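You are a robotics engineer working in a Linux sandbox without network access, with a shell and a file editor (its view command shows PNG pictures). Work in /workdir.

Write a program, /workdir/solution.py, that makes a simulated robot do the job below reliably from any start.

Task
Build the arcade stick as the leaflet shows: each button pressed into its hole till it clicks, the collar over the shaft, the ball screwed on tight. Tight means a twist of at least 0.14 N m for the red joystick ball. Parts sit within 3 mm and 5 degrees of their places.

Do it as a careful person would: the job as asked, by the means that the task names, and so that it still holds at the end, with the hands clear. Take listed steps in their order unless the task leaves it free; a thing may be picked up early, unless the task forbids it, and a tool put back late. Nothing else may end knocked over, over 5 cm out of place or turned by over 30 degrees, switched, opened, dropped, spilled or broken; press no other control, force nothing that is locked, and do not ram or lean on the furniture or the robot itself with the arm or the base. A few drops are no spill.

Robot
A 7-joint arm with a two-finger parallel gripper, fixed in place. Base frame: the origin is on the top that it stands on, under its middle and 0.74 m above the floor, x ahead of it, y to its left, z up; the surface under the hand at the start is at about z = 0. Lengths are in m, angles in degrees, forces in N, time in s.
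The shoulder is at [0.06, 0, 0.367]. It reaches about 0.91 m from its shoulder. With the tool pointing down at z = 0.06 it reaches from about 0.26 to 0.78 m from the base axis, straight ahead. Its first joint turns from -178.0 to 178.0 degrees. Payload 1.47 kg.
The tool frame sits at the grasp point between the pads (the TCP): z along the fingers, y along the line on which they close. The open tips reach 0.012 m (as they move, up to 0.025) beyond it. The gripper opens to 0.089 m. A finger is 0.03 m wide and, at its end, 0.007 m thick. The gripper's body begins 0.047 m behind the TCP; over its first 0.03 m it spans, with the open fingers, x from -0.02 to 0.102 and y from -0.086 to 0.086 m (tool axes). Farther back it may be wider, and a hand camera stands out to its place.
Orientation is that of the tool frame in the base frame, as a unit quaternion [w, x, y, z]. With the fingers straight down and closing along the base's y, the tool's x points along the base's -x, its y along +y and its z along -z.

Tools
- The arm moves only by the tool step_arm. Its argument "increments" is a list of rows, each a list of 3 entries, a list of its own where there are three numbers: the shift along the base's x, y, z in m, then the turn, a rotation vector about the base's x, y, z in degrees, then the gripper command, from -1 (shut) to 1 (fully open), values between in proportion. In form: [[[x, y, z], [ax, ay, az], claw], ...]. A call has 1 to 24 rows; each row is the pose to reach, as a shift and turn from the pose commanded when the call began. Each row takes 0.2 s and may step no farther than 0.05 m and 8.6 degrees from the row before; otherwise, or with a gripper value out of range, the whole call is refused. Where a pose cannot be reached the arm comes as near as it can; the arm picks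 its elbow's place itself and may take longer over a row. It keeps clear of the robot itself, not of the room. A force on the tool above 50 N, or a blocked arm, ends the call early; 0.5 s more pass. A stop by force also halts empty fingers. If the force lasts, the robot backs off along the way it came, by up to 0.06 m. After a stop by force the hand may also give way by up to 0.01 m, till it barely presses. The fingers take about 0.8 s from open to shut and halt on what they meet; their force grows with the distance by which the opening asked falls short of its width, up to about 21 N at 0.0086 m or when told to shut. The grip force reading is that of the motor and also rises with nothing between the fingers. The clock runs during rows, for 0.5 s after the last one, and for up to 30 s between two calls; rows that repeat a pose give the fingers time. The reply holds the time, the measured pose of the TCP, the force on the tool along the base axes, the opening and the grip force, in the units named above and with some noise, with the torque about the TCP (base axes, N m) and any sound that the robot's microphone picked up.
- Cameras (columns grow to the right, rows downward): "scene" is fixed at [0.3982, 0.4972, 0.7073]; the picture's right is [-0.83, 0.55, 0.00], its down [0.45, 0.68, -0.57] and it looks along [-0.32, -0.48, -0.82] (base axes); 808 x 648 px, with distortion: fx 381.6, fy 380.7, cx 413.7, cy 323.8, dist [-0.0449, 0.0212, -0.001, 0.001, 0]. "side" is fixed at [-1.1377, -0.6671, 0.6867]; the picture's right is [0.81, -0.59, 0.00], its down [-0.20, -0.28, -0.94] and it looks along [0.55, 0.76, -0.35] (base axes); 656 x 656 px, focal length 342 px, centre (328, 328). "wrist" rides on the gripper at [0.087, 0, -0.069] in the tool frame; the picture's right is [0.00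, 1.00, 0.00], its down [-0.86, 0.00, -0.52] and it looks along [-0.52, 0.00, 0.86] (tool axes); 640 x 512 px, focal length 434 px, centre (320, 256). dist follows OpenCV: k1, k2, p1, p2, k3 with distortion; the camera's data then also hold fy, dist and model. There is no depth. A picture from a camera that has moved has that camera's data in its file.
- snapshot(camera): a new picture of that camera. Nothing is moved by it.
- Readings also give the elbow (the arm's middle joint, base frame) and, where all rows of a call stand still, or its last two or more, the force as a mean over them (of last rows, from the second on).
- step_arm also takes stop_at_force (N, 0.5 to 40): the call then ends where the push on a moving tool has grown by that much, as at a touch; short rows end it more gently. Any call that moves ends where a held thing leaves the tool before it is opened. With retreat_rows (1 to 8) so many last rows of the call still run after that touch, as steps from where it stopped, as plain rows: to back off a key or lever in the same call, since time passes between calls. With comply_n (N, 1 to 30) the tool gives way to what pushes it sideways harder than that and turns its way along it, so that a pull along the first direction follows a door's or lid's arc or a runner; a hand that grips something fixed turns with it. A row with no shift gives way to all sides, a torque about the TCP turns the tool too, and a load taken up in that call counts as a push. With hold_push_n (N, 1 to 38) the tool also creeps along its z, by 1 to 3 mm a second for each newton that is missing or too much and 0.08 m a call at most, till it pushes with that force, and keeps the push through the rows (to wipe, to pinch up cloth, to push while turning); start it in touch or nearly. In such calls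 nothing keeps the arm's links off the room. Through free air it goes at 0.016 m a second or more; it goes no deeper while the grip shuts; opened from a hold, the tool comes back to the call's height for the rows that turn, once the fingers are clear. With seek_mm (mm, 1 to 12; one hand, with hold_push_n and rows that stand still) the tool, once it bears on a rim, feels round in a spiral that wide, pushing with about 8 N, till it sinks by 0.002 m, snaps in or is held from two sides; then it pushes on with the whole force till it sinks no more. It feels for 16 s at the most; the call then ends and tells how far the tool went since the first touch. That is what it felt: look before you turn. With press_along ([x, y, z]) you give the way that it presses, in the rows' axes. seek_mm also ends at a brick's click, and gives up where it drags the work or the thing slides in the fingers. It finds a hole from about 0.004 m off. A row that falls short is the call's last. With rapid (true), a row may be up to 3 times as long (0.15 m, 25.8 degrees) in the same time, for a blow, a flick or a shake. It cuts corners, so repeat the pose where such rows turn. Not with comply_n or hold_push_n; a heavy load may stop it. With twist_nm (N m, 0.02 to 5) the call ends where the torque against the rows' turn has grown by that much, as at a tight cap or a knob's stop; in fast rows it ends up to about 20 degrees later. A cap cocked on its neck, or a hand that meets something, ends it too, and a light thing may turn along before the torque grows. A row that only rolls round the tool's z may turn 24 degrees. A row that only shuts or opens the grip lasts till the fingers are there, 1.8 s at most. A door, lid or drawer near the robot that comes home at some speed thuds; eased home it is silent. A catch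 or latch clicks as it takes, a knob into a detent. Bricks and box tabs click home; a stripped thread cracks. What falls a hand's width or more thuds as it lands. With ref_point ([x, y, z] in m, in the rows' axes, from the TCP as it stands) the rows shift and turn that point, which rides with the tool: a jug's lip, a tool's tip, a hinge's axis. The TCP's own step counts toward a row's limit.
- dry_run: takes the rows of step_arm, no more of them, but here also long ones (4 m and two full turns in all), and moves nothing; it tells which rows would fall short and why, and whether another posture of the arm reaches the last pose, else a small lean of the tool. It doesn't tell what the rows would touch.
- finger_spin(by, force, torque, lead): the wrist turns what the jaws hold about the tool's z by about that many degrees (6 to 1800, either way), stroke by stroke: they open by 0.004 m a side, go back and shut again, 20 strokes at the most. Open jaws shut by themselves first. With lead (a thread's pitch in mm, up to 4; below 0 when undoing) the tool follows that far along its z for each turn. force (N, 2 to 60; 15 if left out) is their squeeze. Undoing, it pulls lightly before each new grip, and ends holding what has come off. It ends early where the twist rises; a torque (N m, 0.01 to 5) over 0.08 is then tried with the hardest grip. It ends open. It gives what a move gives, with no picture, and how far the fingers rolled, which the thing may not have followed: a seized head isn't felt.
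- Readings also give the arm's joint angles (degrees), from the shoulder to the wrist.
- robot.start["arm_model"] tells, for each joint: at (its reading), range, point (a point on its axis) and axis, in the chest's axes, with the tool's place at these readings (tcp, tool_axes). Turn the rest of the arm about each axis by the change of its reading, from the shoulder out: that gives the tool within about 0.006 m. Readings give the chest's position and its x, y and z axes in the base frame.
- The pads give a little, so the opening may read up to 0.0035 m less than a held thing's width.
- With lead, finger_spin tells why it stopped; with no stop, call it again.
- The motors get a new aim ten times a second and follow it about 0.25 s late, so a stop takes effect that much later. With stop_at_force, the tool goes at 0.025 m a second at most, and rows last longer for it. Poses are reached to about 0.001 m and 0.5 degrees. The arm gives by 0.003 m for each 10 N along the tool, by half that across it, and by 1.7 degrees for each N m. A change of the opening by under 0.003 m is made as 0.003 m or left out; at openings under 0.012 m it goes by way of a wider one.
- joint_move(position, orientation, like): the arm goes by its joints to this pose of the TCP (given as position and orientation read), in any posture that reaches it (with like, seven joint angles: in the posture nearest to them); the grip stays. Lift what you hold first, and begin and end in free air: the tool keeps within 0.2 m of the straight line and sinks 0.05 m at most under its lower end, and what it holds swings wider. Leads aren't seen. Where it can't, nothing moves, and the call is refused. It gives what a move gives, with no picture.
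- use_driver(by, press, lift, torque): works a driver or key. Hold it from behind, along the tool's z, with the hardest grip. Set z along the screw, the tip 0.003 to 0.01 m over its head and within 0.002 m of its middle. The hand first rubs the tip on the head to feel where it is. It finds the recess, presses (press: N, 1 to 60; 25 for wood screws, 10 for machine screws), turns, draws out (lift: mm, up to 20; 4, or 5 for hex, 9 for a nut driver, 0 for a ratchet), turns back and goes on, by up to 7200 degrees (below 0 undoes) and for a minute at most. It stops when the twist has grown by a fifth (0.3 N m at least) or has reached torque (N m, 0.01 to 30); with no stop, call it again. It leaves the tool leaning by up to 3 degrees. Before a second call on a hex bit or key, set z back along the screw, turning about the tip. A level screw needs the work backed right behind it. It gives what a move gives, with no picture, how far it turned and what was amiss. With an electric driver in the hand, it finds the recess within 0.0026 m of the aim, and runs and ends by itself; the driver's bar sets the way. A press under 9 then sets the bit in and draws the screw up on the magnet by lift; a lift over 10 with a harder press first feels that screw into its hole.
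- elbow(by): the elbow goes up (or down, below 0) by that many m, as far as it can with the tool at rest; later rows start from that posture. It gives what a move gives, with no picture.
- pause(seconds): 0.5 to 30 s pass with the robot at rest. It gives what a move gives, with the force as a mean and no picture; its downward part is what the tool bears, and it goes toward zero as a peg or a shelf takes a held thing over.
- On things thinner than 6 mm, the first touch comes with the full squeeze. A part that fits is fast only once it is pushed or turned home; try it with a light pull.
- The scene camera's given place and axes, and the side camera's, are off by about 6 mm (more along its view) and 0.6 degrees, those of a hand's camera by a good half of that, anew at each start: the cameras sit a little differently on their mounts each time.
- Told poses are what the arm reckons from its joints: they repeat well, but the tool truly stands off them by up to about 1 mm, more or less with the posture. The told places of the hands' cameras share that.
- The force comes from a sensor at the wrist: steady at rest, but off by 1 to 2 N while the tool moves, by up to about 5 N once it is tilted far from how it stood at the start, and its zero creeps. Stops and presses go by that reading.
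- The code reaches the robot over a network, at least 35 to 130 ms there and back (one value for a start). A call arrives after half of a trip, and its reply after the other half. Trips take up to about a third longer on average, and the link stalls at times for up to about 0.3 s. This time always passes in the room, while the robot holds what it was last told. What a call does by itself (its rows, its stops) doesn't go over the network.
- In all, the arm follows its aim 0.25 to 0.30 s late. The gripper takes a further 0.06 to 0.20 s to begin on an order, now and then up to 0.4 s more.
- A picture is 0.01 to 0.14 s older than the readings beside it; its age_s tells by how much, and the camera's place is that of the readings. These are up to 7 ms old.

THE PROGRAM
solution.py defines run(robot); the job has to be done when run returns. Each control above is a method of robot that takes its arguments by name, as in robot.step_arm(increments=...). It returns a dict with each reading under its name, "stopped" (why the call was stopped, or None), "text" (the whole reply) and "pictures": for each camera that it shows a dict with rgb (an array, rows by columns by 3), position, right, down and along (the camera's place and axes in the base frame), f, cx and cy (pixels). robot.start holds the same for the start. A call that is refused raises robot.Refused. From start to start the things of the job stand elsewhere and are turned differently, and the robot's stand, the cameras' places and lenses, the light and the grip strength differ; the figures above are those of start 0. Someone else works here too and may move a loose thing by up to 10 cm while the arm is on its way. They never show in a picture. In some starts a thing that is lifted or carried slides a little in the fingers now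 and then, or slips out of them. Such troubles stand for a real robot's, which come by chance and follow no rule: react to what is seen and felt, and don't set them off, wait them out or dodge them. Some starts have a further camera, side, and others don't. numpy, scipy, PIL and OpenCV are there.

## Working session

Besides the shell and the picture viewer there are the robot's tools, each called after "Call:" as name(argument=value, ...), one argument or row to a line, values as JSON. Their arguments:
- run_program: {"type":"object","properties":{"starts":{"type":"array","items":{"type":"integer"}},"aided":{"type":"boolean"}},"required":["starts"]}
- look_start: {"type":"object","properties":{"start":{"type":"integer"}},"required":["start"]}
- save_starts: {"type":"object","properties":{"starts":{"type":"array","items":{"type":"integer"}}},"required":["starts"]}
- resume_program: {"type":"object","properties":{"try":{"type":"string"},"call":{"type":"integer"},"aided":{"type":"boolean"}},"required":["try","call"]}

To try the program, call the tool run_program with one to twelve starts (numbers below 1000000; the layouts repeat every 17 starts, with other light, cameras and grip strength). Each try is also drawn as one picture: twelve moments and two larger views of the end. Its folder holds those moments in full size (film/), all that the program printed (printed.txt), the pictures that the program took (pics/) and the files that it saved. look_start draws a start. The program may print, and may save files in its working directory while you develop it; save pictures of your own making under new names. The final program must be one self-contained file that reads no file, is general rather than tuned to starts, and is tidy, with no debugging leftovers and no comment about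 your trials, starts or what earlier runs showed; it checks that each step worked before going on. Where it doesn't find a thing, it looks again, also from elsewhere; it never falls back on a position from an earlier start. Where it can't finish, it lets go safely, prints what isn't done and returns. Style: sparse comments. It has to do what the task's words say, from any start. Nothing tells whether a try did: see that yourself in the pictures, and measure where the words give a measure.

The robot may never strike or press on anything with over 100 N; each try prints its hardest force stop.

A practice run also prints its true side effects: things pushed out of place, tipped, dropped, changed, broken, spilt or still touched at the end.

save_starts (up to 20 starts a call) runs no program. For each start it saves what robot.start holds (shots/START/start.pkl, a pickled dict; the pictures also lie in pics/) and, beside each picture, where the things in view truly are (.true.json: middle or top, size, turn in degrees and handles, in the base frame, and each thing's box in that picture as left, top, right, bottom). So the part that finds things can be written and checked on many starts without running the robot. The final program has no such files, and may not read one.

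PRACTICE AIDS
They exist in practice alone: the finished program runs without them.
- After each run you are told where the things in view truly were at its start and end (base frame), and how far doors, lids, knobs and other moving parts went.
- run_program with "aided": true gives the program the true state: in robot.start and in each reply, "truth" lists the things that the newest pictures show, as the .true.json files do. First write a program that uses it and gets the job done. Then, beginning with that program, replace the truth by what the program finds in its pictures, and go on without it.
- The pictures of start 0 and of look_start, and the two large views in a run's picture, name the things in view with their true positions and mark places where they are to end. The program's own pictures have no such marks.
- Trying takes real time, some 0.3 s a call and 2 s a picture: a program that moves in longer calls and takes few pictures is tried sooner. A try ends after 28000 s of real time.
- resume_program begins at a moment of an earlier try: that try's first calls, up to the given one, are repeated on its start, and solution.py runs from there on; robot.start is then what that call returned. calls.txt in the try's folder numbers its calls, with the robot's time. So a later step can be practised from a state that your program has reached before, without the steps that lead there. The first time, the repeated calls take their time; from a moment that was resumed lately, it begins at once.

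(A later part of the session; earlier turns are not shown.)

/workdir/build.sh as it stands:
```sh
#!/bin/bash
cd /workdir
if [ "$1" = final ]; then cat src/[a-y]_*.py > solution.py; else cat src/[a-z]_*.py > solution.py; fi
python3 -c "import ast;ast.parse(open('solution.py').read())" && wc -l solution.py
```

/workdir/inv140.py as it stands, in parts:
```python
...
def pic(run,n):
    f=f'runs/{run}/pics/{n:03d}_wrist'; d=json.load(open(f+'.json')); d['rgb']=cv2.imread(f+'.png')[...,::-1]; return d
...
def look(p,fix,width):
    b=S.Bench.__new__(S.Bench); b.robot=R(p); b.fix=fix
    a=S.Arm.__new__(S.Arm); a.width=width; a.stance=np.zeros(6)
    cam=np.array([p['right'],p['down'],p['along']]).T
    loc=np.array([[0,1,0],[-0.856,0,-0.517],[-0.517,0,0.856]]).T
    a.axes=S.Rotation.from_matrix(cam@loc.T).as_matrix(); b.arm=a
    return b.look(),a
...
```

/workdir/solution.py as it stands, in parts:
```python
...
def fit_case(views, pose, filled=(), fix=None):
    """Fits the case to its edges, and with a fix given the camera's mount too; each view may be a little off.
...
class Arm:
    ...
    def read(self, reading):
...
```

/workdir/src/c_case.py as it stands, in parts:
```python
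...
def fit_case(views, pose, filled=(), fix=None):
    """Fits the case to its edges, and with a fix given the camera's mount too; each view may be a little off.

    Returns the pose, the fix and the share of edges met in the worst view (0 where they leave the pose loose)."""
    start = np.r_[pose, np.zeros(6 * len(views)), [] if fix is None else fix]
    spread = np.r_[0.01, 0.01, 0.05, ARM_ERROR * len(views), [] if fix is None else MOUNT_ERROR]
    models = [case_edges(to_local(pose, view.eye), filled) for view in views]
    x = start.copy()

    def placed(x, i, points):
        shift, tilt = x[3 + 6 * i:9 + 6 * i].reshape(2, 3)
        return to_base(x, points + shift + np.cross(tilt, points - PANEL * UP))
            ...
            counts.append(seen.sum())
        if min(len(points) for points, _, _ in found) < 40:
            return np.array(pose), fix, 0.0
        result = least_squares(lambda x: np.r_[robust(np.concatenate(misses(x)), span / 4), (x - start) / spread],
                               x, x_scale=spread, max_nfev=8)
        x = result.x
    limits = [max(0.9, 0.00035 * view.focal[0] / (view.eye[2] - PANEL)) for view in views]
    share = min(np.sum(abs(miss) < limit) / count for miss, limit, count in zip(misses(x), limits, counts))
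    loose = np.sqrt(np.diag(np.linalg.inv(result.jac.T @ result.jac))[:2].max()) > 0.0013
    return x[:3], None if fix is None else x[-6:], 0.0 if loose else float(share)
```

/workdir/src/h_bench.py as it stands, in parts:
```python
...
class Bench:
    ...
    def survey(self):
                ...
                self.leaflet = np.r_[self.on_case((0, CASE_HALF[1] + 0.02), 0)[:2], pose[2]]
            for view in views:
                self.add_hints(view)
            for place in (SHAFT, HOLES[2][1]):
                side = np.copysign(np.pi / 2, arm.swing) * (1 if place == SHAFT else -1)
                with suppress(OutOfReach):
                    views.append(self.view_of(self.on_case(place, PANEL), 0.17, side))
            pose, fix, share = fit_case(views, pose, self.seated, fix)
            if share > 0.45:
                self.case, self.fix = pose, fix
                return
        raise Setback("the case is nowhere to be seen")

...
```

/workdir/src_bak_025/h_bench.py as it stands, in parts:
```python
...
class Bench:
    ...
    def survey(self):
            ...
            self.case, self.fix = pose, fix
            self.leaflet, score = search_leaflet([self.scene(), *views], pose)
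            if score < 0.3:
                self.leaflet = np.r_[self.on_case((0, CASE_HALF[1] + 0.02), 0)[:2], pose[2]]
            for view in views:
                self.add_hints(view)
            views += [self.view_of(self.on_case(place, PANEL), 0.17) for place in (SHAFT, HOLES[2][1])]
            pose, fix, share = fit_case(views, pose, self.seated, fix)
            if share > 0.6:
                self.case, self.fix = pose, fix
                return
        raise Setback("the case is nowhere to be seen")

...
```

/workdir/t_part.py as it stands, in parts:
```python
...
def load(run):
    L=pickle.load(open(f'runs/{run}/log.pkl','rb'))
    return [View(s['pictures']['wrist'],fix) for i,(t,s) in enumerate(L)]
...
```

```bash
cd /workdir && sed -n 1030,1520p solution.py
```

```text
        self.odd = odd + [old for old in self.odd if not gone(old)]
        self.hints = [hint for hint in self.hints if not shown(hint[2])]
        self.tidy += [part.foot for part in parts if abs(part.foot[2] - TRAY) < 0.0025]

    def inspect(self, point):
        with suppress(OutOfReach):
            self.scan(self.view_of(point, 0.19))

    def examine(self, guess):
        """Tells from three sides which part, if any, lies about there, and which way up."""
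        near, colour = middle(guess), SHAPES[guess.kind].colour
        views = self.views_round(near)
        for view in views:
            self.scan(view)
            if not over_case(self.case, near):
                view.hide([self.on_case(np.multiply(CASE_HALF, k), PANEL) for k in product((-1, 1), repeat=2)])
        loose = {"ball", "collar", *(hole[0] for i, hole in enumerate(HOLES) if i not in self.seated)}
        fits = [any_pose(views, kind, near) for kind in sorted(loose) if views and SHAPES[kind].colour == colour]
        fits = [part for part in fits if part.share > (0.53 if stands_out(views, part) else 0.82)]
        part = max(fits, key=lambda part: part.share, default=None)
        if part is None or self.built_in(middle(part)):
            return None
        if part.kind == "ball":
            centre, axis = middle(part), ball_axis(views, middle(part))
            if axis is None and self.laid and np.linalg.norm(centre - middle(self.laid)) < 0.04:
                # With its hole out of sight, the ball lies as it was put down, turned by the way it has rolled.
                axis = turn(np.cross(UP, centre - middle(self.laid)) / SHAPES["ball"].radius) @ self.laid.axis
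            part = posed("ball", centre, UP if axis is None else axis, part.share)
        self.forget(part)
        self.parts.append(part)
        return part

    def forget(self, part):
        self.parts, self.odd = ([other for other in known if np.linalg.norm(middle(other) - middle(part)) > 0.02]
                                for known in (self.parts, self.odd))

    def nearness(self, kind, spot):
        return np.exp(-np.linalg.norm((spot - self.fallen.get(kind, spot))[:2]) / 0.2)

    def odds(self, kind, guess):
        """How much it is worth examining a guess for a fallen part; what lies on the case comes first."""
        colour, spot = SHAPES[kind].colour, middle(guess)
        if SHAPES[guess.kind].colour != colour or self.built_in(spot) or self.room(spot) < 0:
            return 0.0
        misses = sum(other == kind and np.linalg.norm(spot - place) < 0.02 for other, place in self.misses)
        return (guess.share * self.nearness(kind, spot) * 0.1 ** misses * (1 if guess.kind in (kind, colour) else 0.3)
                * (20 if over_case(self.case, spot) else 1))

    def search(self, kind):
        """Looks for a part in ever more places, and yields before and after each look."""
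        near = [(-0.26, 0), (0.26, 0), (0, 0)]
        wide = [(x, y) for y in (-0.17, 0.08) for x in (-0.2, 0.2, 0, -0.4, 0.4)]
        yield
        for places in ([], near, wide):
            if places:
                self.add_hints(self.scene())
            for place in [None, *places]:
                if place:
                    yield self.inspect(self.on_case(place, TRAY))
                for _ in range(3):
                    hints = [hint for hint in self.hints if hint[1] == SHAPES[kind].colour]
                    if hints:
                        best = max(hints, key=lambda hint: hint[0] * self.nearness(kind, hint[2]))
                        self.hints = [hint for hint in self.hints if hint is not best]
                        yield self.inspect(best[2])

    def find(self, kind):
        """A loose part of a kind. Once one has fallen, none is trusted to stand until it has been examined."""
        for _ in self.search(kind):
            parts = [part for part in self.parts if part.kind == kind and not self.built_in(part.foot)]
            if parts and kind not in self.fallen:
                return min(parts, key=lambda part: radius_of(part.foot))
            for _ in range(2 * (kind in self.fallen)):
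                guess = max(self.parts + self.odd + self.left, key=partial(self.odds, kind), default=None)
                if guess and self.odds(kind, guess) > 0.02:
                    part = self.examine(guess)
                    if part and part.kind == kind:
                        return part
                    self.misses.append((kind, middle(guess)))
        self.fallen.setdefault(kind, self.on_case((0, 0), 0))
        raise Setback(f"the {kind} part is nowhere to be seen")


# Height on the part at which it is held, how far beyond the TCP, and the width there.
GRIPS = {kind: (0.0235, 0.016, 2 * shape.radius) for kind, shape in SHAPES.items()}
GRIPS.update(collar=(0.0125, 0.0205, 0.018), ball=(0.016, 0.017, 0.035))
BALL_SEAT = 0.075
TWIST = 0.2
TRIES = 8
PITCHES = (0.0, -0.14, 0.14, -0.28, 0.28, -0.42, 0.42)
OFF_CENTRE = (0.0, -0.006, 0.006)

# A fallen part is stood up on a free patch of the panel, by pitching the hand between taking and releasing it.
PATCH = (-0.005, 0.045)
SWEEP = np.linspace(-0.6, 1.05, 12)
DEEP = np.array([0.0, 0.0, 0.017])
TURNS = 6


def left_to_turn(kind, angle):
    """How badly a part is put down at this slant; a collar that can't stand yet is best laid on its side."""
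    return 1.2 + abs(angle - 2.2) / 2 if kind == "collar" and angle > 1.2 else angle


class Builder(Bench):
    """The steps of the build."""

    def __init__(self, robot):
        super().__init__(robot)
        self.grasped, self.begun = None, False

    def neighbours(self, part):
        """The parts that may be in the hand's way."""
        return [other for other in self.parts + (self.odd + self.buttons() if self.fallen else [])
                if np.linalg.norm(middle(other) - middle(part)) > 0.02]

    def buttons(self):
        return [Part(HOLES[i][0], self.on_case(HOLES[i][1], SEAT), UP, 1.0) for i in self.seated]

    def descend(self, stance, pace, force):
        """Lowers the fingers to a stance, feeling their way below the buttons' tops; tells whether they got there."""
        free = max(stance[2] + 0.03, SEAT + BUTTON + TIP + 0.004)
        self.move([[at_height(stance, min(free, self.arm.position[2]))]])
        return self.arm.follow([[stance]], pace, stop_at_force=force)

    def grasp(self, part, stance):
        """Shuts the fingers on a part, as seen from a stance, and lifts it."""
        arm = self.arm
        foot = (part.foot - stance[:3]) @ arm.axes
        arm.grip(0.0)
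        self.forget(part)
        self.held = self.grasped = Part(part.kind, foot * [1, 0, 1], part.axis @ arm.axes, 1.0)
        self.begun, self.laid, self.left = True, None, []

    def comes_up(self, height, pace, force):
        """Lifts the hand; tells whether nothing held it back with this force."""
        pressing = float(np.clip(self.arm.force[2], 0, 30))
        return self.arm.shift((height + 0.0003 * pressing) * UP, pace, stop_at_force=force + pressing)

    def landings(self):
        """Stances that hold a part over the free patch, with room to take it again at any pitch."""
        point = self.on_case(PATCH, PANEL + 0.02)
        return [(cost + abs(np.cos(stance[3])), posture, stance) for pitch in SWEEP
                for cost, posture, stance in self.options(point, DEEP, 0.045, (pitch, 0), self.buttons())]

    def take_fallen(self, part):
        """Takes a part that doesn't stand across its widest place, so that it can be turned furthest."""
        arm, shape = self.arm, SHAPES[part.kind]
        if part.kind == "collar":
            height = GRIPS["collar"][0] if part.axis[2] > 0.8 else 0.0012
        else:
            height = GRIPS[part.kind][0] if part.axis[2] > -0.35 or part.kind == "ball" else 0.009
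        point, opening = part.foot + height * part.axis, 2 * shape.radius + 0.02
        floor = PANEL if over_case(self.case, point) else 0.0
        point[2] = max(point[2], floor + TIP - DEEP[2] + 0.002)
        cheapest = {(way, end[4]): cost for cost, way, end in sorted(self.landings(), key=lambda option: -option[0])}
        others, options = self.neighbours(part), []
        for pitch, ahead in product(SWEEP if floor else PITCHES, OFF_CENTRE):
            for cost, posture, stance in self.options(point, DEEP + [ahead, 0, 0], opening, (pitch, 0), others):
                axis = part.axis @ tool_axes(stance)
                then = min((later + 6 * left_to_turn(part.kind, slant(axis, end))
                            for (way, end), later in cheapest.items() if way is posture), default=20)
                awkward = 20 * axis[1] ** 2 * (part.kind != "ball") + 300 * abs(ahead) + 9 * abs(pitch) * (not floor)
                options.append((3 * cost + then + awkward, posture, stance))
        arm.opening = opening
        if not self.descend(self.approach(options, 0.14), 0.002, 4):
            arm.shift(0.001 * UP)
        self.grasp(part, arm.stance)
        if not self.holding() or not arm.shift(0.02 * UP, 0.005):
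            self.left = [part._replace(share=0.15)]
            raise Setback(f"the fallen {part.kind} part didn't come up")

    def set_down(self):
        """Puts the held part on the free patch, as near to upright as the wrist allows."""
        arm, held = self.arm, self.held
        stance = self.approach([(cost + 6 * left_to_turn(held.kind, slant(held.axis, stance[4])), posture, stance)
                                for cost, posture, stance in self.landings()], 0.14)
        if arm.follow([[at_height(stance, stance[2] + 0.008)]], 0.01, stop_at_force=5):
            arm.shift(-0.023 * UP, 0.001, stop_at_force=3)
        if not self.holding():
            raise Setback(f"the {held.kind} part has slipped out")
        self.laid = Part(held.kind, self.foot(), arm.axes @ held.axis, 1.0)
        self.parts.append(self.laid)
        self.fallen[held.kind] = self.laid.foot
        self.let_go()
        arm.shift(0.04 * UP)

    def standing(self, kind):
        """A loose part of a kind that stands upright, or has been stood up again."""
        for _ in range(TURNS):
            part = self.find(kind)
            if part.axis[2] > np.cos(0.3 if kind == "ball" else 0.1):
                return posed(kind, middle(part), UP)
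            self.take_fallen(part)
            self.set_down()
        raise Setback(f"the {kind} part won't stand")

    def pick(self, kind, goal):
        """Takes a part in a way that also suits setting it down with its foot at goal."""
        arm = self.arm
        height, depth, width = GRIPS[kind]
        opening = width + 0.016
        part = self.standing(kind)
        point, others, options = part.foot + height * UP, self.neighbours(part), []
        for ahead, pitch in product(OFF_CENTRE if kind in self.fallen else [0.0], PITCHES):
            awkward, offset = 6 * abs(pitch) + 100 * abs(ahead), [ahead, 0, depth + 0.009 * abs(pitch)]
            if any(option[0] < awkward for option in options):
                continue
            onward = self.options(goal + height * UP, offset, width, (pitch, 0))
            for cost, posture, stance in self.options(point, offset, opening, (pitch, 0), others):
                then = [later + 0.04 * abs(end[3] - stance[3]) for later, way, end in onward if way is posture]
                options.append((cost + min(then, default=20) + awkward, posture, stance))
        arm.opening = opening
        stance = self.approach(options, 0.12)
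        tilt, offset = stance[4:], (point - stance[:3]) @ tool_axes(stance)

        def aim(view):
            seen = best_fit(view, around(part, 0.004), (0.004, 0.004, 0.002, 0), 0.003)
            if seen.share < 0.5:
                self.forget(part)
                raise Setback(f"the {kind} part isn't where it was")
            level = min((0.0, TRAY, PANEL), key=lambda z: abs(z - seen.foot[2]))
            if abs(level - seen.foot[2]) < 0.0025:
                seen = fit_part([view], seen._replace(foot=np.r_[seen.foot[:2], level]), (0.004, 0.004, 0, 0), 0.002)
            return seen, stance_for(seen.foot + height * UP, offset, stance[3], tilt)

        view = self.look()
        if kind not in self.fallen or not self.behind_case(view, part.foot):
            part, stance = aim(view)
        if not self.descend(stance, 0.01, 6):
            raise Setback("the fingers met something")
        view = self.look()
        if not self.behind_case(view, part.foot):
            part, stance = aim(view)
        if np.linalg.norm(stance[:3] - arm.position) > 0.001:
            self.move([[stance]])
        else:
            stance = arm.stance
        self.grasp(part, stance)
        if abs(arm.width - width + 0.0005) > 0.003:
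            self.let_go()
            raise Setback(f"the {kind} part isn't properly in the fingers")
        if not arm.shift(0.015 * UP, 0.005):
            raise Setback(f"the {kind} part didn't come up")

    def holding(self):
        return self.held is not None and self.arm.width > 0.6 * GRIPS[self.held.kind][2]

    def see_held(self, view):
        """Measures how the part sits in the fingers, and hides it from the view."""
        arm, shape = self.arm, SHAPES[self.held.kind]
        if not self.holding():
            raise Setback(f"the {self.held.kind} part has slipped out")
        was = self.grasped._replace(foot=arm.position + arm.axes @ self.grasped.foot, axis=arm.axes @ self.grasped.axis)
        guesses = [was._replace(foot=was.foot - slide * UP) for slide in (0, 0.003, 0.006, 0.009)]
        part = best_fit(view, guesses, (0.0002, 0.001, 0.003, 0.003), 0.002, True)
        askew = False
        if part.share < 0.8:
            tilts = [turn(angle * arm.axes[:, 1]) @ was.axis for angle in ((0, -0.2, 0.2) if shape.rings else (0,))]
            guesses = [guess._replace(foot=middle(guess) - shape.middle * axis, axis=axis)
                       for guess in guesses for axis in tilts]
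            loose = best_fit(view, guesses, (0.004, 0.001, 0.004, 0.2 * bool(shape.rings)), 0.004, True)
            askew = loose.share > part.share + 0.15
            part = loose if askew else part
        if part.share < 0.45:
            raise Setback(f"the {part.kind} part isn't in the fingers as it was")
        self.held = part._replace(foot=(part.foot - arm.position) @ arm.axes, axis=part.axis @ arm.axes)
        if askew:
            self.grasped = self.held
        view.hide(part.foot + 1.05 * surface(shape) @ turn(lean(part.axis)).T)

    def upright(self):
        """The tilt of the tool that stands the held part upright."""
        tilt = lean(FLIP @ self.held.axis)
        return tilt[1], -tilt[0]

    def hover(self, place, level, spare=0.0):
        """Brings the held part's foot just above a place on the case, by what the camera sees of both."""
        arm = self.arm
        options = self.options(self.on_case(place, level), self.held.foot, arm.width, self.upright())
        options = [option for option in options if np.degrees(option[2][3] - spare) >= option[1].swings[0] - 1]
        swing = self.approach(options, SHAFT_TOP + 0.012 + self.held.foot[2])[3]
        for _ in range(5):
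            view, expected = self.look(), self.on_case(place, level)
            self.see_held(view)
            if not self.find_case(view):
                self.regain_case()
                raise Setback("the case was out of sight")
            if np.linalg.norm(self.on_case(place, level) - expected) > 0.01:
                raise Setback("the case has moved")
            goal = stance_for(self.on_case(place, level + 0.004), self.held.foot, swing, self.upright())
            close = np.linalg.norm(goal[:3] - arm.position) < 0.0015
            if not close or np.linalg.norm((goal[:3] - arm.position)[:2]) > 0.0003:
                self.move([[at_height(goal, max(goal[2], arm.position[2]))], [goal]][bool(close):])
            if close:
                return
        raise Setback("the part can't be lined up")

    def foot(self):
        return self.arm.position + self.arm.axes @ self.held.foot

    def lower_onto(self, level, depth, enough):
        """Lowers the held part into a hole or over the shaft, feeling round for it if it bears on the rim."""
        arm = self.arm
        for _ in range(2):
            freely = arm.shift((level - depth - self.foot()[2]) * UP, 0.003, stop_at_force=12)
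            if not freely or self.foot()[2] < level - enough:
                break
        if self.foot()[2] > level - enough / 2 and self.holding():
            arm.read(self.robot.step_arm(increments=[arm.row(np.zeros(3))] * 2, hold_push_n=6, seek_mm=3,
                                         press_along=[0, 0, -1]))
        if self.foot()[2] > level - enough:
            raise Setback(f"the {self.held.kind} part doesn't go in")

    def let_go(self):
        self.arm.grip(max(self.arm.width, GRIPS[self.held.kind][2]) + 0.009)
        self.held = None

    def seen_at(self, view, kind, place, levels):
        """The part that stands at a place on the case with its foot near one of the levels, if there is one."""
        self.find_case(view)
        guesses = [Part(kind, self.on_case(place, z), UP, 0.0) for z in levels]
        part = best_fit(view, guesses, (0.0005, 0.0005, 0.003, 0), 0.003, place == SHAFT)
        if part.share > 0.45 and np.linalg.norm(part.foot - self.on_case(place, part.foot[2])) < 0.0025:
            return part

    def press(self, place, top):
        """Presses a button that lies in its hole with the shut fingertips, till it clicks."""
        arm = self.arm
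        point, tilt = self.on_case(place, top + 0.006), (-0.14 * (radius_of(self.on_case(place, 0)) < 0.17), 0)
        if np.linalg.norm(point - arm.position) > 0.04:
            self.approach(self.options(point, [0, 0, TIP], 0.0, tilt), 0.12)
        self.move([[stance_for(point, [0, 0, TIP], arm.swing, tilt)]])
        arm.grip(0.0)
        arm.heard = ""
        arm.shift((SEAT + BUTTON - 0.007 - point[2]) * UP, 0.0015, stop_at_force=32)
        proud = (arm.position + TIP * arm.axes[:, 2])[2] - SEAT - BUTTON
        arm.shift(0.018 * UP, 0.006)
        if "snap" not in arm.heard and "click" not in arm.heard and proud > 0.0008:
            raise Setback("the button didn't click")

    def fit_button(self, index, again):
        colour, place, _ = HOLES[index]
        levels = SEAT + np.array([0.002, 0.009, 0.016])
        button = again and self.seen_at(self.view_of(self.on_case(place, PANEL), 0.14), colour, place, levels)
        if not button:
            if self.held is None:
                self.pick(colour, self.on_case(place, PANEL))
            self.hover(place, PANEL)
            self.lower_onto(PANEL, 0.005, 0.0018)
            self.let_go()
            button = self.seen_at(self.look(), colour, place, levels)
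        if not button:
            raise Setback("the button isn't in its hole")
        self.press(place, button.foot[2] + BUTTON)
        self.seated.append(index)

    def on_shaft(self, kind, levels):
        """The height of a part's foot on the shaft, or infinity where it isn't there."""
        part = self.seen_at(self.view_of(self.on_case(SHAFT, levels[0]), levels[0] + 0.09), kind, SHAFT, levels)
        return part.foot[2] if part else np.inf

    def fit_collar(self, again):
        if not again or self.on_shaft("collar", [PANEL]) > PANEL + 0.0025:
            if self.held is None:
                self.pick("collar", self.on_case(SHAFT, SHAFT_TOP))
            self.hover(SHAFT, SHAFT_TOP)
            self.lower_onto(SHAFT_TOP, SHAFT_TOP - PANEL - 0.002, 0.02)
            self.let_go()
            if self.on_shaft("collar", [PANEL]) > PANEL + 0.0025:
                raise Setback("the collar isn't down on the panel")
        self.fitted.append("collar")

    def start_thread(self):
        """Sets the held ball on the shaft and turns it till a light pull shows that the thread has taken."""
        arm = self.arm
        self.hover(SHAFT, SHAFT_TOP + 0.001, np.pi / 2)
        arm.shift(-0.009 * UP, 0.001, stop_at_force=3)
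        foot, tilt = self.foot(), arm.stance[4:]
        arm.follow([[stance_for(foot, self.held.foot, arm.swing - angle, tilt)
                     for angle in np.linspace(0, np.pi / 2, 13)]], hold_push_n=3)
        if not self.comes_up(0.005, 0.0005, 3) and self.holding():
            return self.let_go()
        if self.holding() and "ball" in self.fallen:
            # Its hole must lie askew underneath: turning the ball over brings that into sight.
            self.held = self.held._replace(foot=2 * middle(self.held) - self.held.foot, axis=-self.held.axis)
            self.set_down()
        self.fallen["ball"] = self.arm.position
        raise Setback("the thread didn't take")

    def tighten(self, foot):
        arm = self.arm
        height, depth, width = GRIPS["ball"]
        arm.opening = width + 0.016
        stance = self.approach(self.options(self.on_case(SHAFT, foot + height), [0, 0, depth], arm.opening), 0.15)
        self.move([[stance]])
        for _ in range(8):
            arm.read(self.robot.finger_spin(by=1080, force=20, torque=TWIST, lead=1.15))
            if arm.stopped:
                break
        tight = "torque asked for" in (arm.stopped or "")
        if self.on_shaft("ball", [BALL_SEAT]) > BALL_SEAT + 0.002 or not tight:
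            raise Setback("the ball isn't tight")

    def fit_ball(self, again):
        levels = [SHAFT_TOP, BALL_SEAT + 0.002]
        foot = self.on_shaft("ball", levels) if again else np.inf
        if foot > SHAFT_TOP + 0.003:
            self.fitted = ["collar"]
            if self.held is None:
                self.pick("ball", self.on_case(SHAFT, SHAFT_TOP))
            self.start_thread()
            self.fitted.append("ball")
            foot = self.on_shaft("ball", levels)
        if foot > SHAFT_TOP + 0.003:
            raise Setback("the ball isn't on the shaft")
        self.tighten(foot)

    def recover(self, kind, afresh):
        """Gets clear after a setback and takes a new look; to begin afresh, a held part is put down."""
        arm = self.arm
        if self.holding() and not self.comes_up(0.015, 0.002, 6) and self.holding():
            self.let_go()
        if not self.holding():
            arm.shift(0.03 * UP)
            if self.begun:
                self.held, self.fallen[kind] = None, arm.position
            self.inspect(at_height(arm.position, 0.022))
        self.regain_case()
        if self.held is None:
            self.scan(self.look())
        elif afresh:
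            self.set_down()

    def steps(self):
        """The leaflet's steps: what each is called, its kind of part, and how it is done."""
        for colour in dict.fromkeys(hole[0] for hole in HOLES):
            holes = [i for i, hole in enumerate(HOLES) if hole[0] == colour]
            for i in sorted(holes, key=lambda i: radius_of(self.on_case(HOLES[i][1], 0))):
                yield f"{colour} button", colour, partial(self.fit_button, i)
        yield "collar", "collar", self.fit_collar
        yield "ball", "ball", self.fit_ball

    def carry_out(self, name, kind, step):
        self.begun, self.failed = False, []
        for attempt in range(TRIES):
            try:
                if attempt and kind:
                    self.recover(kind, attempt % 3 == 0)
                step(self.begun and self.held is None)
                return True
            except (Setback, self.robot.Refused) as setback:
                print(f"{name}: {setback}")
                self.failed.append(self.chosen)
        return False

    def withdraw(self):
        """Puts down whatever is still held and parks the hand high over the case."""
        arm = self.arm
        with suppress(Setback, self.robot.Refused):
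            if self.holding():
                self.set_down()
        with suppress(self.robot.Refused):
            if self.holding():
                arm.follow([[at_height(arm.stance, 0.03)]], 0.005, stop_at_force=4)
                self.let_go()
            arm.follow(self.route(in_reach(np.r_[self.case[:2], 0.22, arm.swing, 0, 0], arm.posture)))


def run(robot):
    builder = Builder(robot)
    if not builder.carry_out("survey", None, lambda again: builder.survey()):
        print("not done: the whole job")
        return
    steps = list(builder.steps())
    while steps and builder.carry_out(*steps[0]):
        steps.pop(0)
    builder.withdraw()
    print("not done: " + ", ".join(name for name, _, _ in steps) if steps else "done")
```

```bash
cd /workdir && cat surv6.py && cat t_moved.py && cat verify027.py
```

```text
import os; os.environ['OMP_NUM_THREADS']='1'
import glob, numpy as np, pickle
from multiprocessing import Pool
import solution as S
from inv140 import pic, look
np.set_printoptions(precision=2,suppress=True,linewidth=200)
def one(r):
    run=r[0]; rng=np.random.default_rng(int(run[-3:]))
    ns=[int(f.split('/')[-1][:3]) for f in sorted(glob.glob(f'runs/{run}/pics/*_wrist.png'))][1:5]
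    views=[look(pic(run,n),np.zeros(6),0.089)[0] for n in ns]
    pose,fix,_=S.fit_case(views[:2],r[4],[],np.zeros(6)); out=[]
    for d in (0.002,0.004,0.01,0.044,0.08):
        a=rng.uniform(0,6.3); sh=d*np.array([np.cos(a),np.sin(a),0])
        for v in views[2:]: v.told=v.told+sh
        p,f,s=S.fit_case(views,pose,[],fix); out.append((s,1e3*np.linalg.norm((f-r[5])[:3])))
        for v in views[2:]: v.told=v.told-sh
    return out
if __name__=='__main__':
    with Pool(os.cpu_count()) as p: a=np.array(p.map(one,pickle.load(open('surv.pkl','rb'))))
    print('share pct 50/90/100 by shift 2,4,10,44,80 mm\n',np.percentile(a[...,0],[50,90,100],axis=0),'\nfix change mm',np.median(a[...,1],axis=0))
exec(open('/workdir/lib.py').read())
for d in sorted(glob.glob('runs/017*')+glob.glob('runs/021*')):
    M=pickle.load(open(d+'/meta.pkl','rb')); last=None
    for i,m in enumerate(M):
        for t in m['truth'] or []:
            if 'leaflet' in t['name']:
                c=np.array(t['centre'])
                if last is not None and np.linalg.norm(c-last[0])>0.0015: print(d,'calls',last[1],m['n'],np.round((c-last[0])*1000))
                last=(c,m['n'])
import numpy as np
H=[("white",(0.100,0.056)),("yellow",(0.056,0.056)),("red",(0.056,0.004)),("red",(0.012,-0.050)),("blue",(0.012,-0.006)),("blue",(0.100,-0.042)),("green",(0.100,0.002)),("green",(0.056,-0.040))]
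D={
124:((.258,-.146,-128),(.301,-.072),(.301,-.072),dict(red=[(.227,-.192),(.212,-.125)],blue=[(.164,-.199),(.246,-.152)],green=[(.192,-.165),(.198,-.226)],yellow=[(.268,-.225)],white=[(.241,-.259)])),
125:((.263,.177,-83),(.241,.261),(.241,.26),dict(red=[(.273,.122),(.215,.16)],blue=[(.233,.073),(.258,.165)],green=[(.23,.117),(.277,.078)],yellow=[(.325,.128)],white=[(.33,.085)])),
126:((.302,.041,-95),(.298,.127),(.298,.127),dict(red=[(.251,.034),(.301,-.015)],blue=[(.251,-.055),(.295,.03)],green=[(.257,-.011),(.294,-.059)],yellow=[(.352,-.02)],white=[(.348,-.064)])),
127:((.279,.23,-109),(.295,.314),(.295,.314),dict(red=[(.228,.234),(.264,.175)],blue=[(.207,.149),(.269,.22)],green=[(.248,.134),(.223,.19)],yellow=[(.314,.159)],white=[(.299,.117)])),
128:((.355,.229,-91),(.345,.314),(.345,.314),dict(red=[(.358,.173),(.305,.218)],blue=[(.311,.13),(.349,.217)],green=[(.355,.129),(.314,.174)],yellow=[(.41,.172)],white=[(.409,.128)])),
129:((.338,-.148,-137),(.392,-.081),(.392,-.081),dict(red=[(.3,-.189),(.295,-.12)],blue=[(.237,-.186),(.326,-.152)],green=[(.27,-.157),(.267,-.218)],yellow=[(.336,-.227)],white=[(.304,-.257)])),
130:((.432,-.306,168),(.518,-.311),(.518,-.311),dict(red=[(.431,-.254),(.377,-.298)],blue=[(.343,-.244),(.422,-.297)],green=[(.386,-.255),(.334,-.287)],yellow=[(.366,-.349)],white=[(.323,-.34)])),
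131:((.364,-.107,-139),(.421,-.042),(.421,-.042),dict(red=[(.324,-.146),(.322,-.076)],blue=[(.261,-.14),(.351,-.11)],green=[(.296,-.113),(.29,-.173)],yellow=[(.358,-.185)],white=[(.325,-.214)])),
132:((.316,-.137,-134),(.367,-.068),(.366,-.068),dict(red=[(.28,-.181),(.272,-.112)],blue=[(.217,-.181),(.304,-.142)],green=[(.248,-.211),(.249,-.15)],yellow=[(.318,-.217)],white=[(.288,-.248)])),
133:((.304,.111,-96),(.301,.196),(.301,.196),dict(red=[(.302,.054),(.253,.104)],blue=[(.251,.016),(.296,.099)],green=[(.258,.059),(.295,.011)],yellow=[(.353,.049)],white=[(.349,.005)])),
134:((.253,-.141,-155),(.326,-.095),(.326,-.095),dict(red=[(.221,-.101),(.204,-.168)],blue=[(.145,-.145),(.24,-.141)],green=[(.186,-.128),(.163,-.185)],yellow=[(.226,-.215)],white=[(.186,-.234)])),
135:((.442,.017,-149),(.509,.072),(.508,.072),dict(red=[(.406,.054),(.396,-.015)],blue=[(.335,.001),(.429,.016)],green=[(.373,.022),(.358,-.037)],yellow=[(.423,-.06)],white=[(.386,-.083)])),
}
for s,(c,col,ball,b) in D.items():
    a=np.radians(c[2]);R=np.array([[np.cos(a),-np.sin(a)],[np.sin(a),np.cos(a)]])
    P=lambda p:R@p+c[:2]
    e=[min(np.linalg.norm(P(p)-q) for q in b[k]) for k,p in H]
    print(s,"worst button %.1f mm, collar %.1f, ball %.1f"%(1e3*max(e),1e3*np.linalg.norm(P((-.085,-.012))-col),1e3*np.linalg.norm(P((-.085,-.012))-ball)))
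```

```bash
cd /workdir && time python3 surv6.py
```

```text
share pct 50/90/100 by shift 2,4,10,44,80 mm
 [[0.98 0.98 0.98 0.04 0.05]
 [0.99 0.99 0.99 0.18 0.1 ]
 [1.   1.   1.   0.22 0.17]] 
fix change mm [ 0.96  1.92  4.59 24.79 28.4 ]
real	4m36.342s
user	9m1.905s
sys	0m1.064s
```

```bash
cd /workdir && cat > surv7.py <<'E'
import os; os.environ['OMP_NUM_THREADS']='1'
import glob, numpy as np, pickle
from multiprocessing import Pool
import solution as S
from inv140 import pic, look
np.set_printoptions(precision=2,suppress=True,linewidth=200)
LS=S.least_squares; last={}
def ls(f,x,**k):
    r=LS(f,x,**k); last['r']=r; return r
S.least_squares=ls
def dev(n):
    z=last['r'].fun[-(3+6*n+6):][3:3+6*n]
    return abs(z).max(), np.sqrt(np.mean(z**2))
def one(r):
    run=r[0]; rng=np.random.default_rng(int(run[-3:]))
    ns=[int(f.split('/')[-1][:3]) for f in sorted(glob.glob(f'runs/{run}/pics/*_wrist.png'))][1:5]
    views=[look(pic(run,n),np.zeros(6),0.089)[0] for n in ns]
    pose,fix,s=S.fit_case(views[:2],r[4],[],np.zeros(6)); out=[(s,0,*dev(2))]
    for d in (0,0.003,0.006,0.01):
        a=rng.uniform(0,6.3); sh=d*np.array([np.cos(a),np.sin(a),0])
        for v in views[2:]: v.told=v.told+sh
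        p,f,s=S.fit_case(views,pose,[],fix)
        if d==0: f0=f
        out.append((s,1e3*np.linalg.norm((f-f0)[:3]),*dev(4)))
        for v in views[2:]: v.told=v.told-sh
    return out
if __name__=='__main__':
    with Pool(os.cpu_count()) as p: a=np.array(p.map(one,pickle.load(open('surv.pkl','rb'))))
    print(len(a))
    for k,n in enumerate(['share','fix change mm','max dev','rms dev']):
        print(n,'(2 views; shift 0,3,6,10) pct 0/10/50/90/100\n',np.percentile(a[...,k],[0,10,50,90,100],axis=0))
E
time python3 surv7.py; ls runs | tail -8
```

```text
48
share (2 views; shift 0,3,6,10) pct 0/10/50/90/100
 [[0.93 0.89 0.88 0.88 0.88]
 [0.96 0.92 0.92 0.93 0.92]
 [0.99 0.98 0.98 0.98 0.98]
 [1.   0.99 1.   0.99 0.99]
 [1.   1.   1.   1.   1.  ]]
fix change mm (2 views; shift 0,3,6,10) pct 0/10/50/90/100
 [[0.   0.   0.98 2.02 3.29]
 [0.   0.   1.18 2.31 4.29]
 [0.   0.   1.36 2.71 4.6 ]
 [0.   0.   1.55 3.09 5.12]
 [0.   0.   1.61 3.26 5.35]]
max dev (2 views; shift 0,3,6,10) pct 0/10/50/90/100
 [[ 0.15  0.44  2.05  4.2   6.92]
 [ 0.22  0.5   2.23  4.48  7.45]
 [ 0.4   0.7   2.68  5.4   9.13]
 [ 0.7   0.98  3.03  6.    9.97]
 [ 1.08  1.66  3.21  6.32 10.74]]
rms dev (2 views; shift 0,3,6,10) pct 0/10/50/90/100
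 [[0.08 0.18 0.72 1.47 2.52]
 [0.1  0.22 0.76 1.52 2.59]
 [0.19 0.28 0.84 1.61 2.68]
 [0.36 0.38 0.9  1.71 2.76]
 [0.46 0.65 0.96 1.74 2.94]]
028_start146
028_start147
029_start104
029_start109
029_start112
029_start138
029_start140
029_start143
real	3m48.508s
user	7m27.116s
sys	0m0.624s
```

```bash
cd /workdir && cp -r src src_bak_030 && python3 - <<'E'
p='src/c_case.py'
s=open(p).read()
old='''    loose = np.sqrt(np.diag(np.linalg.inv(result.jac.T @ result.jac))[:2].max()) > 0.0013
    return x[:3], None if fix is None else x[-6:], 0.0 if loose else float(share)
'''
new='''    loose = np.sqrt(np.diag(np.linalg.inv(result.jac.T @ result.jac))[:2].max()) > 0.0013
    moved = len(views) > 1 and abs((x - start) / spread)[3:3 + 6 * len(views)].max() > 4
    return x[:3], None if fix is None else x[-6:], 0.0 if loose or moved else float(share)
'''
assert old in s
s=s.replace(old,new)
old='''    Returns the pose, the fix and the share of edges met in the worst view (0 where they leave the pose loose)."""'''
new='''    Returns the pose, the fix and the share of edges met in the worst view. The share is 0 where the edges leave
    the pose loose, or where the case has moved between the views."""'''
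assert old in s
s=s.replace(old,new)
open(p,'w').write(s)
p='src/h_bench.py'
s=open(p).read()
assert "if share > 0.45:\n                self.case, self.fix = pose, fix" in s
s=s.replace("if share > 0.45:\n                self.case, self.fix = pose, fix","if share > 0.6:\n                self.case, self.fix = pose, fix")
open(p,'w').write(s)
E
./build.sh final; awk 'length>120' solution.py
```

```text
1510 solution.py
```

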